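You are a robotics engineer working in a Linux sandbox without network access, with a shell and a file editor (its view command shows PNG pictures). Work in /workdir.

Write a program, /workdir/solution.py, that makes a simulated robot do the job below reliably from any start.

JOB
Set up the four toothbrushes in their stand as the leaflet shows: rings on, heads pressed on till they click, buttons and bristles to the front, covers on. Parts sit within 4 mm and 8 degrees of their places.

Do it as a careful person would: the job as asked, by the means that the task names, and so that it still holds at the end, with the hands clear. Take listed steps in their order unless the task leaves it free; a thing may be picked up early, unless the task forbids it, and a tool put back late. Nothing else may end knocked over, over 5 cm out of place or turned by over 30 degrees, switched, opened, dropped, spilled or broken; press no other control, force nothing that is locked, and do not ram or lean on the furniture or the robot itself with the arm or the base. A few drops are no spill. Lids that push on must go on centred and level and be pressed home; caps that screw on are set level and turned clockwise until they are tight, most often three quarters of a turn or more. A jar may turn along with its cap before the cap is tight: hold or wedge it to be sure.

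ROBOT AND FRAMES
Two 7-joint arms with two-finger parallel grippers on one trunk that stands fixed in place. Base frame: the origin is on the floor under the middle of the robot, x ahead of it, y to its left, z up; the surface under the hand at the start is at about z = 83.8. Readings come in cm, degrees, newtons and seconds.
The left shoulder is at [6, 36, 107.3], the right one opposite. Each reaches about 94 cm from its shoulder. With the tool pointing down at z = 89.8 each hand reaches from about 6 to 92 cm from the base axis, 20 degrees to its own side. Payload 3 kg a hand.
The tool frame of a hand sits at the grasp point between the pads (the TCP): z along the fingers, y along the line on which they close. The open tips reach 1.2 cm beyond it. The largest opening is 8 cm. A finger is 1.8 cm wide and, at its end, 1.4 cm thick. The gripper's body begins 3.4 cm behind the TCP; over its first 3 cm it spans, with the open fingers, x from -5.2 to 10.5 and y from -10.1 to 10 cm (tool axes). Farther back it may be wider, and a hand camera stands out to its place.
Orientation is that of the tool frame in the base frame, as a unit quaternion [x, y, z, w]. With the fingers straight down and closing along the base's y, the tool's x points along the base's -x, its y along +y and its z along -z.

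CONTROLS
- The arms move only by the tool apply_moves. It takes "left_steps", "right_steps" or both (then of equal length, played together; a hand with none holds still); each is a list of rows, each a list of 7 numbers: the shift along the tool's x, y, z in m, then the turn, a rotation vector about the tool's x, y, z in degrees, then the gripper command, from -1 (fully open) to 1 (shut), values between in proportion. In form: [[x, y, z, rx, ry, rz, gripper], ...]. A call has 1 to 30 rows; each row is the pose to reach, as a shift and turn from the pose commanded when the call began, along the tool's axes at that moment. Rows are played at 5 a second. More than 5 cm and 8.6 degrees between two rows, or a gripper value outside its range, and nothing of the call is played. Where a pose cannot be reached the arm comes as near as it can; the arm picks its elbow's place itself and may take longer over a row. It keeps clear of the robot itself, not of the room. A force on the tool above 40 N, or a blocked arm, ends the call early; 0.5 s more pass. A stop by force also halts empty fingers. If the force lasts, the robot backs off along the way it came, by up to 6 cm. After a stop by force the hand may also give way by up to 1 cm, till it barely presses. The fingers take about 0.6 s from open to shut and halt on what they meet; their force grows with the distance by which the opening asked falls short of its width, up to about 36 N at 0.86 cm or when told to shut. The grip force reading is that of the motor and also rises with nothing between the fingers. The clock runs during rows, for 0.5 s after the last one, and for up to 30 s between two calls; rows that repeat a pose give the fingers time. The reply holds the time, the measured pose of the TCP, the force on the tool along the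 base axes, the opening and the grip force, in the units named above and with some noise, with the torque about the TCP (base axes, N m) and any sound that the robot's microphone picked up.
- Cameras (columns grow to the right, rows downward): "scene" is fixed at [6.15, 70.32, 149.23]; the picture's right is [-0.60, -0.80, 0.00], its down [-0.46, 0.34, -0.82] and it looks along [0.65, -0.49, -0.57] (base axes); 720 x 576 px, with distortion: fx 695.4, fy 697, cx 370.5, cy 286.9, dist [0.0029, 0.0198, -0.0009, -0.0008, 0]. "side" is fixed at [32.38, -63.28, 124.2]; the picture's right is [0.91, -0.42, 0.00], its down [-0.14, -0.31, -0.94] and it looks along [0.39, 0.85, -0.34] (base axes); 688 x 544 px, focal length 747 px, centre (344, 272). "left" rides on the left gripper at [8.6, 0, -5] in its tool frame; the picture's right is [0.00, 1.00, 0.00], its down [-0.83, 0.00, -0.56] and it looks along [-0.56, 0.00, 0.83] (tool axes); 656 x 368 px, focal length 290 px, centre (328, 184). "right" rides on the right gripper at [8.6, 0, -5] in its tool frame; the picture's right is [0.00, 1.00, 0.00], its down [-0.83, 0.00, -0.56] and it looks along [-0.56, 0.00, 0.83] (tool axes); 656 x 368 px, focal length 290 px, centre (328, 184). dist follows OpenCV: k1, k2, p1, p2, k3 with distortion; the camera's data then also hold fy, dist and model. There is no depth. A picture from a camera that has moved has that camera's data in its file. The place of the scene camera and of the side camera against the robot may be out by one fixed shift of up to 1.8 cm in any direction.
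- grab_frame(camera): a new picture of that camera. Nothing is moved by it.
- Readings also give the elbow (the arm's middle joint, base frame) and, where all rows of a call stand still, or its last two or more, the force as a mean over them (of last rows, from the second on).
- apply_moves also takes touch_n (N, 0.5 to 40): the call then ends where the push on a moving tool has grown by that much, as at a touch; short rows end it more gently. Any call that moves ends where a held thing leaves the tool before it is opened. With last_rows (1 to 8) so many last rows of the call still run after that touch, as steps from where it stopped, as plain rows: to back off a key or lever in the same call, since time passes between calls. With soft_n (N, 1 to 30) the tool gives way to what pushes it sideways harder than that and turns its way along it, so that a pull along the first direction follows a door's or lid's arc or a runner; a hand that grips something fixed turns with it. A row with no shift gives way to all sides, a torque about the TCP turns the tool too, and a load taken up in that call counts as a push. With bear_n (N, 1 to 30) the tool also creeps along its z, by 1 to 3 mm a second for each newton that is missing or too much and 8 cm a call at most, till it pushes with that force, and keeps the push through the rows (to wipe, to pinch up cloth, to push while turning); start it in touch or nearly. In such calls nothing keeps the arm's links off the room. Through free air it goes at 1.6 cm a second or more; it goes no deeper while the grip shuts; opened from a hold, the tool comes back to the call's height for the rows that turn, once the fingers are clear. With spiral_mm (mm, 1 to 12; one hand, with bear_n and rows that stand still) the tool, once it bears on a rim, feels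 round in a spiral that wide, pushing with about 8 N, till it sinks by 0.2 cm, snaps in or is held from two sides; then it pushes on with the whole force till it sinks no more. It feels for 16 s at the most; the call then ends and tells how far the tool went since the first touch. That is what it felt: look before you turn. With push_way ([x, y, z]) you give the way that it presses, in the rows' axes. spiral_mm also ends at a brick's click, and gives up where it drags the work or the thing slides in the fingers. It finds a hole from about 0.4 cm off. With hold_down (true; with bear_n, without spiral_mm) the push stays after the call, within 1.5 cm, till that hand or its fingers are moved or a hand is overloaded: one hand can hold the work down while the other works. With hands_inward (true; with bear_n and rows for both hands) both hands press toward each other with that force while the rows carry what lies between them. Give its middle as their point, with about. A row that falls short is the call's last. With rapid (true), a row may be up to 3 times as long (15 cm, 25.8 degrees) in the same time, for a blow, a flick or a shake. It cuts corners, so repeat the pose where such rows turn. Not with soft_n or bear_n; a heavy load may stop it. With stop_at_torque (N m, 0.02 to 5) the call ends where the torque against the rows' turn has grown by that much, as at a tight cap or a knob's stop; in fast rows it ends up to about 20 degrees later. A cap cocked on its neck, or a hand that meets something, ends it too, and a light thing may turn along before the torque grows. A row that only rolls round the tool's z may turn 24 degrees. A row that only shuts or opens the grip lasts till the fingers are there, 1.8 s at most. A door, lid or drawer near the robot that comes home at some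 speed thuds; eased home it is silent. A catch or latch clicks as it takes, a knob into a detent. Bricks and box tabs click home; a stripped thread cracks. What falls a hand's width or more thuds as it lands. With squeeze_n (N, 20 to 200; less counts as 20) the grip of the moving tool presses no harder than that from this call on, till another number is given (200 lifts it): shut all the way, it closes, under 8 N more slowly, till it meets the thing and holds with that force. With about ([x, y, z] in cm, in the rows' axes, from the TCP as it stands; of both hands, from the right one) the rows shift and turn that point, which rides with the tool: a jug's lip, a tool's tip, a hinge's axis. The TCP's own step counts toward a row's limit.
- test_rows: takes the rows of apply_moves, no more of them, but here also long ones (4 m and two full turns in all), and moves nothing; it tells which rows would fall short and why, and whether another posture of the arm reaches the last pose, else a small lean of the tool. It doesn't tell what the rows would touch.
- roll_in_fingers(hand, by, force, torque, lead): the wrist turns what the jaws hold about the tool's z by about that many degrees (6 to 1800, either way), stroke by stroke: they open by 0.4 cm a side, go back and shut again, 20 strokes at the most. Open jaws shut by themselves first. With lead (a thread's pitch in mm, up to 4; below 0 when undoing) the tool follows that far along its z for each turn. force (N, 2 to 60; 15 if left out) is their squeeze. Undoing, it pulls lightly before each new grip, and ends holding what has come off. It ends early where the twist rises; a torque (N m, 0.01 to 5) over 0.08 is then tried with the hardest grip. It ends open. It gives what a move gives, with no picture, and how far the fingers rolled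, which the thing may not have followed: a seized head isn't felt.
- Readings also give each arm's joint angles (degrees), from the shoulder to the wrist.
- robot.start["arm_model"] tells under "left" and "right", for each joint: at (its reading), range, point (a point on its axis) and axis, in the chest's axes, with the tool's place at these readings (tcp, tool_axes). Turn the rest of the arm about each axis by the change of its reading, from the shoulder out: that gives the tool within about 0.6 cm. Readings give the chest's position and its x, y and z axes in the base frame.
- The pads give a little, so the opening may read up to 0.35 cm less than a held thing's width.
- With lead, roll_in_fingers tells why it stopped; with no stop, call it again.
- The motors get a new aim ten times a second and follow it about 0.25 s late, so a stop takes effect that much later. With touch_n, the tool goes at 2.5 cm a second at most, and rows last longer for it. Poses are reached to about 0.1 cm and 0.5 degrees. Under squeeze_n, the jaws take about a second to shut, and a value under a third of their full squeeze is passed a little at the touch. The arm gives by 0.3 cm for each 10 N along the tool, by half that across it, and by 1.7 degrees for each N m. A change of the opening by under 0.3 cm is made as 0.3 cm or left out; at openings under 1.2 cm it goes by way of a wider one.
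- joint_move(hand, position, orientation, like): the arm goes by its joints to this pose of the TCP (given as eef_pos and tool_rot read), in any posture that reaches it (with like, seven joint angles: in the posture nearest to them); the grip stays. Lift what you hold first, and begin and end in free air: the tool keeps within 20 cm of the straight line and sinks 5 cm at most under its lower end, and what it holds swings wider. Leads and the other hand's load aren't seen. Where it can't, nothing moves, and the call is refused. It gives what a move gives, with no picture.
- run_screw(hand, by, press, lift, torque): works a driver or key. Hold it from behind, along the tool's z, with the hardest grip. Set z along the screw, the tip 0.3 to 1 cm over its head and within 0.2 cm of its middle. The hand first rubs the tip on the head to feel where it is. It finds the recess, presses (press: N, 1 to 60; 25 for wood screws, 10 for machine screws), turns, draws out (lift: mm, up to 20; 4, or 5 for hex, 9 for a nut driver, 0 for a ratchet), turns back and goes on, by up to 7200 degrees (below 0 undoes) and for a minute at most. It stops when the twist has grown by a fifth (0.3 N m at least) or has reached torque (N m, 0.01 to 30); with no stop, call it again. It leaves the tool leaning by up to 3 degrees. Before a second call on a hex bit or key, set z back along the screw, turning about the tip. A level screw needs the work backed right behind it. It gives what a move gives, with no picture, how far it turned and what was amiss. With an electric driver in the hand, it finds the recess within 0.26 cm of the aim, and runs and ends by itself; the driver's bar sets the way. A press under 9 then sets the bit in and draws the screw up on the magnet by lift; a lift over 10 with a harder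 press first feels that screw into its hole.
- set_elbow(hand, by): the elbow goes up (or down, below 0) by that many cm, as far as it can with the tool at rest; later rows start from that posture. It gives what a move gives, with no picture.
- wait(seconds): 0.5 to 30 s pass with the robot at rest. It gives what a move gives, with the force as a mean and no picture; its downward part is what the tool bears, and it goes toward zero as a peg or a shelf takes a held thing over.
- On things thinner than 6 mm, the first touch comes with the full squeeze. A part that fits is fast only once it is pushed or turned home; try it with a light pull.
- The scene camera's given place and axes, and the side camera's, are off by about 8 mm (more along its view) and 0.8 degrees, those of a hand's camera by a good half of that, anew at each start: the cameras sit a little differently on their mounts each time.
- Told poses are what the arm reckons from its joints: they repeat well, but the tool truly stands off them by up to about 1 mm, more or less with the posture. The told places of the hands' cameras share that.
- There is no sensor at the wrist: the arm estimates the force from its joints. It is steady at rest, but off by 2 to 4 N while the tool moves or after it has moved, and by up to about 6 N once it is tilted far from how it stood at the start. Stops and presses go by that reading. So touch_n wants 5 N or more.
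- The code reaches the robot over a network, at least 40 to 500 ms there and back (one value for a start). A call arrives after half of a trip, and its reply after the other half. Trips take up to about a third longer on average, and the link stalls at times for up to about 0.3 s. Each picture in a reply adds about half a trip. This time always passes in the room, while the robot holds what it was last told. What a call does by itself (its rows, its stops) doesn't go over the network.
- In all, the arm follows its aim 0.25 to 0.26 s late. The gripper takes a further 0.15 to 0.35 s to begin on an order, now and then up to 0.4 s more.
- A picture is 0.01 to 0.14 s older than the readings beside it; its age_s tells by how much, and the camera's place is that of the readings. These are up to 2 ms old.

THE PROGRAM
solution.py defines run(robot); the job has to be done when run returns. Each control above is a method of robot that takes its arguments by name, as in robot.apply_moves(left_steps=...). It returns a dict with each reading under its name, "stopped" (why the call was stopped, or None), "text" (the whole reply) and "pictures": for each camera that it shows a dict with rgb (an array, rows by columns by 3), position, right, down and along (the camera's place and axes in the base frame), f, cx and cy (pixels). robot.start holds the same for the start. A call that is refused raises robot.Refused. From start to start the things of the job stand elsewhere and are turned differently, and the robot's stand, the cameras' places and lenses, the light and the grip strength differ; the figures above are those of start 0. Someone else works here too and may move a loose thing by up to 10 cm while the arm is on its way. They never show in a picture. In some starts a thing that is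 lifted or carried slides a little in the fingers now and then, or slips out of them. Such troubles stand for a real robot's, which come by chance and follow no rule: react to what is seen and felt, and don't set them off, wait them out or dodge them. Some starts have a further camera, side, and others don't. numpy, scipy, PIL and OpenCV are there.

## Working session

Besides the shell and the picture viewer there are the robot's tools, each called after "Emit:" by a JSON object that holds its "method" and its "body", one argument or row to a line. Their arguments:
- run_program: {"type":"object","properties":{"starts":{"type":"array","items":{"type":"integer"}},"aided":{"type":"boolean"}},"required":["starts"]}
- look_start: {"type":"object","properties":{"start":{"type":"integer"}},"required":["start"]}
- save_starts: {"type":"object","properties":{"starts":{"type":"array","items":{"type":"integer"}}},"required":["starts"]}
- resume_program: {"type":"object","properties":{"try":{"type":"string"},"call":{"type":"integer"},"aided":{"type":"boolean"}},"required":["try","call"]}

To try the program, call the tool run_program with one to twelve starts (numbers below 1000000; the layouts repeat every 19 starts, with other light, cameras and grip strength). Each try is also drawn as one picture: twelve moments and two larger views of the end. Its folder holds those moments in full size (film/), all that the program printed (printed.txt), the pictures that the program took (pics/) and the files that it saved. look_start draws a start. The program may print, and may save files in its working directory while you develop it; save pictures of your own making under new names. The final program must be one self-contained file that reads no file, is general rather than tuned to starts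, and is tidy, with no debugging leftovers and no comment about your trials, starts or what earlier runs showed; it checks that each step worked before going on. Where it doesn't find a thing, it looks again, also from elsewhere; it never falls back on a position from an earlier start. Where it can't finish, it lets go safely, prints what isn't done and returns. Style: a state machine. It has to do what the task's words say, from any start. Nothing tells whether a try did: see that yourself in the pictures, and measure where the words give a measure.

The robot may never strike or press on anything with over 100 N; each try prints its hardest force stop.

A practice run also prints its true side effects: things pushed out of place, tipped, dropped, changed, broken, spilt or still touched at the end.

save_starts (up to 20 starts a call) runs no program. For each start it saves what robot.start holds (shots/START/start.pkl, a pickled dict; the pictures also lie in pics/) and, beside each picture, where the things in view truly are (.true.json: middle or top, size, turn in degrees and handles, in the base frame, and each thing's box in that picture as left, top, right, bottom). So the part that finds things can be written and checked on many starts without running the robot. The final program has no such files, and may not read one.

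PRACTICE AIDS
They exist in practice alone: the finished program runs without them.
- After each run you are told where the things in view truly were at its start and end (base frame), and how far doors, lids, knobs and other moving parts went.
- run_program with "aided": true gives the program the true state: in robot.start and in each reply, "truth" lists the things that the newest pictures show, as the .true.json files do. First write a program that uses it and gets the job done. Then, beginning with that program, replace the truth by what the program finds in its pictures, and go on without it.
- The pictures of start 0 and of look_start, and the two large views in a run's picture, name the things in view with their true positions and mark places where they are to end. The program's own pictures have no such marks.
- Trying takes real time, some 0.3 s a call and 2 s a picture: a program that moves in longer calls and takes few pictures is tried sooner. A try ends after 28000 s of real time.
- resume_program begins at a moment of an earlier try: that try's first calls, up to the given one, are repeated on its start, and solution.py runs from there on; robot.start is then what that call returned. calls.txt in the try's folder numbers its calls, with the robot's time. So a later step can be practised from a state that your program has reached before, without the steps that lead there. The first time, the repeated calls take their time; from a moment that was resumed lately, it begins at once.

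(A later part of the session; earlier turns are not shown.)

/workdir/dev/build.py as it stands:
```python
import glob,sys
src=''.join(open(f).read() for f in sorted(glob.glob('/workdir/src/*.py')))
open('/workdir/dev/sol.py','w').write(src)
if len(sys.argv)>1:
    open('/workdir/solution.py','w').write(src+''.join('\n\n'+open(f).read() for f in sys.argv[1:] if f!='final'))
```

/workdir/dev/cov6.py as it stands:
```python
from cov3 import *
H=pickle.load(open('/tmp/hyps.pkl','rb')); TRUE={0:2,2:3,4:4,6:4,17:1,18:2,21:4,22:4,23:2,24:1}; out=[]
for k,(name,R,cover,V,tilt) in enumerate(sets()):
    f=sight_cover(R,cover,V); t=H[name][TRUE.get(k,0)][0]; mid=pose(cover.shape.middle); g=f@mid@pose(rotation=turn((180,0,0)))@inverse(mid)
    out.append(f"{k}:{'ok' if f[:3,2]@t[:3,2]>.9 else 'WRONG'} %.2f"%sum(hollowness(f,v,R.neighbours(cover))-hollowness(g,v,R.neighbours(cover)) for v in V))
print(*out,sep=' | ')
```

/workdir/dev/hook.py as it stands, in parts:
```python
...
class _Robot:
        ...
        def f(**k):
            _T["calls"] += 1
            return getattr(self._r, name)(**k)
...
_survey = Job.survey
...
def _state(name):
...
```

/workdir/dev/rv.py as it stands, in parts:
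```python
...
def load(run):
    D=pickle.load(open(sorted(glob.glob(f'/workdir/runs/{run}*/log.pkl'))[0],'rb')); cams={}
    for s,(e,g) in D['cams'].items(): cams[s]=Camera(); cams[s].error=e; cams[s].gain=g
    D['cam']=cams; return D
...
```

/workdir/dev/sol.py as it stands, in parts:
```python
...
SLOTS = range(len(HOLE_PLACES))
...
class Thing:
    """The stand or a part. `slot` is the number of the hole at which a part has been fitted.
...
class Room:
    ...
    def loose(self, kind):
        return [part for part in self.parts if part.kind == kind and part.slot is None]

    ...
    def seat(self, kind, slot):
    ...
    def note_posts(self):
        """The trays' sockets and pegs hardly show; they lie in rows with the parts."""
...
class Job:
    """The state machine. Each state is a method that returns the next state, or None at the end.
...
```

Emit:
{"method": "resume_program", "body": {
  "try": "050_start132",
  "call": 172,
  "aided": true
}}

```text
start 132: the program ran to its end; ended at 484 s after 9 calls; force stops 0; side effects: none; picture: runs/053_start132/film.png
truly, at the start (base frame, cm): toothbrush stand middle [83.3, 6.0, 85.6], turned -82.0 degrees; teal toothbrush handle middle [82.2, 30.9, 92.0], turned -93.0 degrees; yellow marker ring middle [73.6, 37.9, 85.0], turned -93.0 degrees; blue brush cover middle [75.5, -10.8, 85.8], turned -89.0 degrees; black toothbrush handle middle [82.9, 44.0, 92.0], turned -93.0 degrees; red marker ring middle [72.8, 24.8, 85.0], turned -93.0 degrees; blue brush cover middle [75.6, -17.4, 85.8], turned -89.0 degrees; pink toothbrush handle middle [81.8, 24.3, 92.0], turned -93.0 degrees; green marker ring middle [73.9, 44.5, 85.0], turned -93.0 degrees; blue brush cover middle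 [75.7, -24.0, 85.8], turned -89.0 degrees; purple toothbrush handle middle [82.6, 37.4, 92.0], turned -93.0 degrees; orange marker ring middle [73.2, 31.4, 85.0], turned -93.0 degrees; blue brush cover middle [74.0, -29.0, 85.8], turned -6.0 degrees; white brush head middle [84.4, -10.7, 88.2], turned -89.0 degrees; white brush head middle [84.5, -17.4, 88.2], turned -49.0 degrees; white brush head middle [84.6, -23.9, 88.2], turned -119.0 degrees
truly, at the end (base frame, cm): toothbrush stand middle [83.3, 6.0, 85.6], turned -82.0 degrees; teal toothbrush handle middle [82.2, 13.4, 92.1], turned -82.0 degrees; yellow marker ring middle [82.1, 13.4, 97.1], turned -105.0 degrees; blue brush cover middle [75.5, -10.8, 85.8], turned -89.0 degrees; black toothbrush handle middle [82.9, 8.5, 92.1], turned -82.0 degrees; red marker ring middle [82.8, 8.5, 97.1], turned -102.0 degrees; blue brush cover middle [75.6, -17.4, 85.8], turned -89.0 degrees; pink toothbrush handle middle [83.6, 3.5, 92.1], turned -82.0 degrees; green marker ring middle [83.6, 3.4, 97.1], turned -82.0 degrees; blue brush cover middle [75.7, -24.0, 85.8], turned -89.0 degrees; purple toothbrush handle middle [84.3, -1.5, 92.1], turned -82.0 degrees; orange marker ring middle [84.2, -1.5, 97.1], turned -141.0 degrees; blue brush cover middle [74.0, -29.0, 85.8], turned -6.0 degrees; white brush head middle [84.4, -10.7, 88.2], turned -89.0 degrees; white brush head middle [75.4, 4.1, 87.4], turned -33.0 degrees; white brush head middle [84.6, -23.9, 88.2], turned -119.0 degrees
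held [75.01  3.93 88.85] 0.66 [([75.0, 3.9, 87.4], 4, -30.0)]
ajar [75.02  3.93 88.84] 1.26 [([75.1, 4.0, 87.5], 4, -33.0)]
sunk [75.    3.91 88.35] 1.26 [([75.4, 4.1, 87.4], 0, -33.0)]
open [75.    3.91 88.34] 2.96 [([75.4, 4.1, 87.4], 0, -33.0)]
up [75.01  3.93 93.83] 2.96 [([75.4, 4.1, 87.4], 0, -33.0)]
```

```bash
cd /workdir && cp dev/fallback_048.py solution.py
```

```text
(no output)
```

```bash
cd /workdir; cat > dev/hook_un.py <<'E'
def _init(self, robot):
    self._r = robot; self.Refused = robot.Refused; self.start = dict(robot.start)
    self.start.setdefault("chest position", [0, 0, 107.3])
_Robot.__init__ = _init
def _survey4(self):
    if self.room.stand is None and self.robot.start["time"] > 0 and not _LOG:
        name, call, *kinds = open("/workdir/dev/resume.txt").read().split(); _T["calls"] = int(call)
        C, G, T = _pk.load(open(f"/workdir/runs/{name}/cal.pkl", "rb")); R = self.room
        vars(R.ground).update(G); R.stand = Thing(*T[0]); R.parts = [Thing(*t) for t in T[1:]]; R.note_posts()
        for kind in kinds:
            for sl in SLOTS if ":" not in kind else map(int, kind.split(":")[1]):
                k = kind.split(":")[0]; p = next(p for p in R.loose(k) if p.colour == R.colours[k][sl]); p.frame = R.seat(k, sl); p.slot = sl
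        for a in self.arms:
            a.camera.error, a.camera.gain = C[a.side[0]]; a.calibrated = True
            a.first_joints = [10.2, 3.8, 4.6, 100.3, -0.3, 76.0, 14.9] if a.side == "left" else [6.1, -5.5, 5.5, 110.4, 0.5, 75.1, 11.4]
        self.inspected = False
    _T["state"] = "survey"
    return _survey(self)
Job.survey = _survey4
_state("survey")
E
python3 - <<'E'
import os
run='050_start133'; N=sorted(f[:3]+f[4] for f in os.listdir(f'runs/{run}/pics') if f.endswith(('left.png','right.png')) and f[:3]!='000')
G=[l.split()[0] for l in open(f'runs/{run}/calls.txt') if 'grab' in l]; print(len(N),len(G),G[N.index('281l')])
open('dev/resume.txt','w').write(f"{run} {G[N.index('281l')]} handle ring head")
E
cat dev/resume.txt; python3 dev/build.py dev/hook.py dev/hook_un.py
```

```text
209 209 243
050_start133 243 handle ring head
```

Emit:
{"method": "resume_program", "body": {
  "try": "050_start133",
  "call": 243,
  "aided": true
}}

```text
start 133: the program ran to its end; ended at 1649 s after 338 calls; force stops 0; side effects: none; picture: runs/054_start133/film.png
truly, at the start (base frame, cm): toothbrush stand middle [68.2, 21.4, 85.6], turned -124.0 degrees; teal toothbrush handle middle [74.4, 46.4, 92.0], turned -89.0 degrees; yellow marker ring middle [65.3, 52.8, 85.0], turned -89.0 degrees; blue brush cover middle [66.3, 1.3, 85.8], turned -91.0 degrees; black toothbrush handle middle [74.1, 59.6, 92.0], turned -89.0 degrees; red marker ring middle [65.5, 39.6, 85.0], turned -89.0 degrees; blue brush cover middle [66.2, -5.3, 85.8], turned -91.0 degrees; pink toothbrush handle middle [74.5, 39.8, 92.0], turned -89.0 degrees; green marker ring middle [65.1, 59.4, 85.0], turned -89.0 degrees; blue brush cover middle [65.0, -13.8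, 85.8], turned 74.0 degrees; purple toothbrush handle middle [74.2, 53.0, 92.0], turned -89.0 degrees; orange marker ring middle [65.4, 46.2, 85.0], turned -89.0 degrees; blue brush cover middle [66.1, -18.5, 85.8], turned -91.0 degrees; white brush head middle [75.2, 1.2, 88.2], turned -91.0 degrees; white brush head middle [75.2, -5.5, 88.2], turned -51.0 degrees; white brush head middle [75.1, -12.0, 88.2], turned -121.0 degrees
truly, at the end (base frame, cm): toothbrush stand middle [68.2, 21.4, 85.6], turned -124.0 degrees; teal toothbrush handle middle [72.5, 27.6, 92.1], turned -124.0 degrees; yellow marker ring middle [72.5, 27.6, 97.1], turned -112.0 degrees; blue brush cover middle [69.3, 23.6, 103.8], turned -34.0 degrees; black toothbrush handle middle [69.6, 23.4, 92.1], turned -124.0 degrees; red marker ring middle [69.5, 23.5, 97.1], turned -104.0 degrees; blue brush cover middle [72.2, 27.8, 103.8], turned -125.0 degrees; pink toothbrush handle middle [66.8, 19.4, 92.1], turned -123.0 degrees; green marker ring middle [66.9, 19.4, 97.1], turned -127.0 degrees; blue brush cover middle [66.5, 19.5, 103.8], turned 57.0 degrees; purple toothbrush handle middle [64.1, 15.3, 92.1], turned -124.0 degrees; orange marker ring middle [64.1, 15.3, 97.1], turned -120.0 degrees; blue brush cover middle [63.7, 15.5, 103.8], turned -33.0 degrees; white brush head middle [66.8, 19.4, 101.1], turned -123.0 degrees; white brush head middle [72.4, 27.6, 101.1], turned -123.0 degrees; white brush head middle [69.5, 23.5, 101.1], turned -124.0 degrees
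Setback: there is no clear way for the right hand.
Setback: the cover is no longer where it was.
All four brushes are set up.
```

```bash
cd /workdir && cp dev/fallback_048.py solution.py; d=$(ls -d runs/054*); grep -v "play t=\|sight_fitted\|sight_held" $d/dev.txt | cut -c1-230 | head -70
```

```text
  survey
    take_stock #11 missing [] st[68.2 21.3 83.8]146 co[66.3 -5.5 84.6]90 co[66.4  1.1 84.6]90 co[ 65.1 -14.   84.6]74 co[66.3  9.1 83.8]23? TRUE cover[66.2  9.3 85. ]/180
  inspect
  examine
    sight_cover #16 4 views [66.16  9.17 86.28] axis [ 0.02  0.02 -1.  ] err [-0.02 -0.11  0.03] -2 lean 178.4/180
== call 286 t=751 cpu=38 cover at [66.16  9.17 86.28] -> 0 [60.8   6.97 85.56] right side -90 pitch 26 FALLEN obl 0.0 to lean 107 cost 4.9
    sight_loose #17 cover d [ 0.05  0.27 -0.04] 2 err [ 0.01  0.14 -0.  ] 1 lean 179.6/180
  put_down
  survey
    UNTWIST right [ 61.22   6.9  111.71] [79.9, 14.8, -42.5, 109.8, -44.8, 27.9, -104.7]
      -> [ 56.02 -22.49 114.79] [32.8, -0.3, -18.7, 105.5, 2.6, 86.3, 13.6]
    take_stock #30 missing [] co[66.3 -5.5 84.6]89 co[ 65.1 -14.   84.6]74 co[66.4  1.1 84.6]89 co[61.9  7.  83.8]3? TRUE cover[61.9  6.9 84.9]/90
  examine
    sight_cover #34 4 views [60.63  6.91 84.92] axis [ 1.   -0.03  0.01] err [-0.02 -0.03  0.04] 44 lean 89.4/90
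== call 344 t=939 cpu=75 cover at [60.63  6.91 84.92] -> 0 [60.69 28.89 84.09] right side 156 pitch 26 FALLEN obl -24.0 to lean 15 cost 9.6
    sight_loose #35 cover d [-0.06  0.08 -0.06] 24 err [-0.09  0.11 -0.  ] -22 lean 88.5/90
  !! carry Setback('there is no clear way for the right hand')
  recover
  regain
  leave_load
  recover
  survey
    take_stock #48 missing [] co[ 65.1 -14.   84.6]73 co[66.3 -5.5 84.6]90 co[66.4  1.1 84.7]360 co[61.4  7.3 83.8]330? TRUE cover[61.4  7.2 84.9]/90
  inspect
  examine
    sight_cover #53 4 views [61.46  7.78 83.79] axis [-0.  0.  1.] 
== call 402 t=1127 cpu=117 cover at [ 65.12 -13.98  84.58] -> 2  left side 0 pitch 10 cost 1.4
    sight_loose #54 cover d [ 0.02 -0.12 -0.02] 0 err [ 0.03 -0.2   0.02] -0 lean 0.4/0
== call 419 t=1170 cpu=120 cover at [66.39  1.09 84.66] -> 1  left side 0 pitch -10 cost 1.4
    sight_loose #57 cover d [-0.03  0.02 -0.01] -0 err [-0.04 -0.1   0.09] 0 lean 0.3/0
== call 434 t=1206 cpu=123 cover at [61.46  7.78 83.79] -> 3  right side 0 pitch 20 cost 1.3
    sight_loose #60 cover None
  !! approach Setback('the cover is no longer where it was')
  recover
  survey
    take_stock #72 missing [] co[66.3 -5.5 84.6]90 co[67.9  6.9 83.8]345? TRUE cover[68.   7.  84.9]/90
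  inspect
  examine
    UNTWIST right [ 65.27   5.28 112.06] [-13.2, 33.0, 61.7, 89.8, -38.6, 57.0, -154.1]
      -> [ 55.98 -23.39 114.83] [6.2, -0.7, 6.8, 106.0, 3.1, 86.3, 12.4]
    sight_cover #77 4 views [66.73  7.48 84.92] axis [ 0.95 -0.3  -0.  ] err [-0.07  0.11  0.01] -19 lean 90.2/90
== call 486 t=1356 cpu=156 cover at [66.73  7.48 84.92] -> 3 [61.41  7.   84.33] right side -180 pitch 12 FALLEN obl 0.0 to lean 28 cost 7.7
    sight_loose #78 cover d [-0.09  0.05 -0.08] -45 err [-0.16  0.19 -0.07] 26 lean 90.3/90
  put_down
  survey
    take_stock #91 missing [] co[60.8  6.8 83.8]90? co[66.3 -5.5 84.6]90 TRUE 
  examine
    sight_cover #95 4 views [60.93  6.94 83.75] axis [-0.08  0.    1.  ] err [0.03 0.04 0.  ] 0 lean 4.5/0
== call 543 t=1542 cpu=182 cover at [60.93  6.94 83.75] -> 3  left side 0 pitch 0 cost 1.2
    sight_loose #96 cover d [-0.04 -0.24 -0.01] 2 err [-0.   -0.2  -0.01] 2 lean 4.2/0
== call 560 t=1585 cpu=183 cover at [66.3  -5.47 84.63] -> 0  left side 0 pitch 0 cost 0.3
    sight_loose #99 cover d [-0.03 -0.1  -0.01] -0 err [-0.02 -0.17  0.07] 0 lean 0.2/0
  inspect
end t=1648 cpu=190 pics=103 setbacks=2
```

```bash
cd /workdir && ls dev src && wc -l src/*.py solution.py && cat dev/build.py
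```

```text
dev:
__pycache__
a125.py
a133.py
at.py
at2.py
bt.py
build.py
cal0.py
cal00.py
cal005.pkl
cams0.pkl
colstat.py
cov.py
cov2.py
cov3.py
cov4.py
cov5.py
cov6.py
covers.pkl
dims.py
drop1.py
drop2.py
drop3.py
drops.txt
drops3.txt
ed.py
exam.py
exh.py
exh2.py
fallback_030.py
fallback_043.py
fallback_048.py
fp.py
fpos.py
gm.py
heads.pkl
hg.py
hook.py
hook_un.py
judge.py
lean.py
lg.sh
lh.py
lib0.py
lib1.py
miss.py
mont.py
peek.py
peek2.py
pix.pkl
pix.py
pm.py
pr.sh
prep.pkl
prep.py
reg.py
resume.txt
rv.py
sol.py
src_ctx10a
src_ctx10b
src_ctx11a
src_ctx12a
src_ctx12b
src_ctx13a
src_ctx3
src_ctx4
src_ctx6a
src_ctx7a
src_ctx8a
src_ctx9a
stat.py
sv.py
t1.py
t10.py
t11.py
t2.py
t3.py
t4.py
t5.py
t6.py
t7.py
t8.py
t9.py
truth.py
truth.txt
try_cal.py
ua.py
un.py
util.py
verbose.py
wrongyaw.py
wy.py
zv.py

src:
00_head.py
10_shapes.py
20_vision.py
25_finding.py
30_arm.py
40_room.py
45_stock.py
50_job.py
   113 src/00_head.py
   199 src/10_shapes.py
   418 src/20_vision.py
   338 src/25_finding.py
   189 src/30_arm.py
   592 src/40_room.py
   175 src/45_stock.py
   463 src/50_job.py
  2472 solution.py
  4959 total
import glob,sys
src=''.join(open(f).read() for f in sorted(glob.glob('/workdir/src/*.py')))
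open('/workdir/dev/sol.py','w').write(src)
if len(sys.argv)>1:
    open('/workdir/solution.py','w').write(src+''.join('\n\n'+open(f).read() for f in sys.argv[1:] if f!='final'))
```

```bash
cd /workdir && python3 dev/build.py final && awk 'length>120' solution.py | wc -l && python3 -c "import ast;ast.parse(open('solution.py').read())" && diff dev/fallback_048.py solution.py; grep -n "print(" solution.py; grep -n -i "start [0-9]\|run [0-9]\|debug\|TODO\|pickle\|open(" solution.py
```

```text
0
206c206
<         groups = {colour: np.vstack(rows) for colour, rows in groups.items() if colour not in ("steel", "mouth")}
---
>         groups = {colour: np.vstack(rows) for colour, rows in groups.items() if colour != "steel"}
230a231
> COVER_INSIDE = (0.95, 0.95, 2.3)  # half its widths, and its depth
261,266c262,265
<     return Shape([
<         Piece(colour, np.vstack([
<             rounded_square(1.11, 0.42, 0), rounded_square(1.14, 0.44, 0.2),
<             rounded_square(1.14, 0.44, COVER_HEIGHT - 0.18), rounded_square(1.09, 0.38, COVER_HEIGHT - 0.05),
<             rounded_square(0.96, 0.22, COVER_HEIGHT)])),
<         Piece("mouth", np.vstack([rounded_square(0.95, 0.25, z) for z in (-0.01, 0.01)]), skin=True)])
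---
>     return Shape([Piece(colour, np.vstack([
>         rounded_square(1.11, 0.42, 0), rounded_square(1.14, 0.44, 0.2),
>         rounded_square(1.14, 0.44, COVER_HEIGHT - 0.18), rounded_square(1.09, 0.38, COVER_HEIGHT - 0.05),
>         rounded_square(0.96, 0.22, COVER_HEIGHT)]))])
651,652d649
<         elif colour == "mouth":
<             gate = ramp(middle[mine] / (within[mine].mean(2) + beyond[mine].mean(2) + 0.05), 0.04, 0.1)
677c674
<         self.support = self.support_of(*set(colours) - {"opening", "mouth"})
---
>         self.support = self.support_of(*set(colours) - {"opening"})
1956a1954,1967
> def hollowness(frame, view, others):
>     """Above 0 where the mouth of a cover at this pose looks open: what faces up in it is lighter than its walls."""
>     across = np.linspace(-1.05, 1.05, 22)
>     points, eye, up = box(across, across, (0,)), apply(inverse(frame), view.eye), frame[2, :3].round()
>     rays, spots = points - eye, apply(frame, points)
>     light, seen = view.look_up(view.rgb[..., 2] + 0.01, spots)
>     seen &= (norm(points) < 1.3) & (first_hits(view, view.project(spots)[0], others)[2] > norm(rays))
>     wall_met = ((np.copysign(COVER_INSIDE, rays) - points) / rays).argmin(1)
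>     lit = np.where((np.abs(points) > COVER_INSIDE).any(1), up[2] < 0, up[wall_met] != 0)
>     if eye[2] > -0.2 * norm(eye) or min((seen & lit).sum(), (seen & ~lit).sum()) < 16:
>         return 0.0
>     return math.log(np.median(light[seen & lit]) / np.median(light[seen & ~lit])) - 0.06
> 
> 
1958,1959c1969,1970
<     """The pose of a cover that may lie on any of its six faces."""
<     shape, middle, fits = cover.shape, pose(cover.shape.middle), []
---
>     """The pose of a cover that may lie on any face. Its outline gives its axis, its shading the open end."""
>     shape, others, middle, fits = cover.shape, room.neighbours(cover), pose(cover.shape.middle), []
1961,1962c1972,1974
<     for rotation in (np.eye(3), turn((180, 0, 0)), *(turn(UP * yaw) @ turn((0, 90, 0)) for yaw in range(0, 360, 90))):
<         guess = cover.frame @ middle @ pose(rotation=rotation) @ inverse(middle)
---
>     flip = middle @ pose(rotation=turn((180, 0, 0))) @ inverse(middle)
>     for tip, end in itertools.product(((0, 0, 0), (90, 0, 0), (0, 90, 0)), (np.eye(4), flip)):
>         guess = cover.frame @ middle @ pose(rotation=turn(tip)) @ inverse(middle) @ end
1964,1967c1976,1978
<         found = fit(shape, guess, views, resting(shape, 0.3, 8, 0.1, 1)(guess), room.neighbours(cover))
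<         found.score = (found.borne_out - np.where(found.colours == "mouth", 0.45, 0.6)).sum()
<         fits.append(found)
<     return max(fits, key=lambda found: found.score).frame
---
>         fits.append(fit(shape, guess, views, resting(shape, 0.3, 8, 0.1, 1)(guess), others))
>     frame = max(fits, key=lambda found: (found.borne_out - 0.6).sum()).frame
>     return max((frame, frame @ flip), key=lambda each: sum(hollowness(each, view, others) for view in views))
2353c2364,2365
<         part.in_doubt = was_fallen and part.kind == "cover" or part.kind == "handle" and not move.relay
---
>         troubled = was_fallen or self.tries[move.step] > 0
>         part.in_doubt = part.kind == "cover" and troubled if move.relay else part.kind == "handle"
2358a2371,2373
>         if part.kind == "head" and move.relay and not was_fallen:  # its bristles may rest on a pad and go with it
>             arm.open_to(move.grip.width + 0.6)
>             arm.follow([raised(arm.tool, min(0, (part.frame @ move.grasp - arm.tool)[2, 3]) - 0.2)])
2077:                print(f"Setback: {setback}.")
2182:            print("Not found so far:", ", ".join(missing))
2471:                print(f"While clearing away: {setback}.")
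2474:        print("\n".join(faults) or "All four brushes are set up.")
```

```bash
cd /workdir && cat > /tmp/unused.py <<'E'
import ast,re
s=open('solution.py').read()
t=ast.parse(s)
names=set()
for n in ast.walk(t):
    if isinstance(n,(ast.FunctionDef,ast.ClassDef)): names.add(n.name)
for n in t.body:
    if isinstance(n,ast.Assign):
        for x in n.targets:
            for y in ast.walk(x):
                if isinstance(y,ast.Name): names.add(y.id)
    if isinstance(n,(ast.Import,ast.ImportFrom)):
        for a in n.names: names.add(a.asname or a.name)
for k in sorted(names):
    if len(re.findall(r'\b'+re.escape(k)+r'\b',s))<2: print('unused',k)
E
python3 /tmp/unused.py; cat dev/judge.py
```

```text
unused __str__
"""judge.py: reads lines 'start; standx standy yaw; handle x y z yaw *4; ...' from the pasted end truths"""
import re,sys,numpy as np
def wrap(a,p=360): return (a+p/2)%p-p/2
for line in sys.stdin:
    if not line.strip(): continue
    n,rest=line.split(':',1)
    T=[(m[1].strip(),np.array(eval(m[2])),float(m[3])) for m in re.finditer(r'([a-z ]+) (\[[^\]]+\]) (-?\d+)',rest)]
    s=T[0]; a=np.radians(s[2]+90); fr=-np.array([np.cos(a),np.sin(a)]); left=np.array([-np.sin(a),np.cos(a)])
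    seats=[s[1][:2]+left*y for y in (7.5,2.5,-2.5,-7.5)]
    want={'teal':0,'black':1,'pink':2,'purple':3,'yellow':0,'red':1,'green':2,'orange':3}; w={}
    for name,p,yaw in T[1:]:
        kind='handle' if name in('teal','black','pink','purple') else 'ring' if name in want else name
        off={'cover':0.3,'head':0.07}.get(kind,0)*fr; z={'handle':92.1,'ring':97.1,'head':101.1,'cover':103.8}[kind]
        d=[np.linalg.norm([*(p[:2]-q-off),p[2]-z]) for q in seats]; k=want.get(name,int(np.argmin(d)))
        e=0 if kind=='ring' else abs(wrap(yaw-s[2],90 if kind=='cover' else 360))
        w.setdefault(kind,[]).append((k,d[k],e))
    print(n,' '.join(f"{k} n{len({x[0] for x in v})} {10*max(x[1] for x in v):.1f}mm {max(x[2] for x in v):.0f}deg" for k,v in w.items()))
```

```bash
cd /workdir && cp solution.py dev/fallback_055.py && cp -r src dev/src_ctx14a
```

```text
(no output)
```

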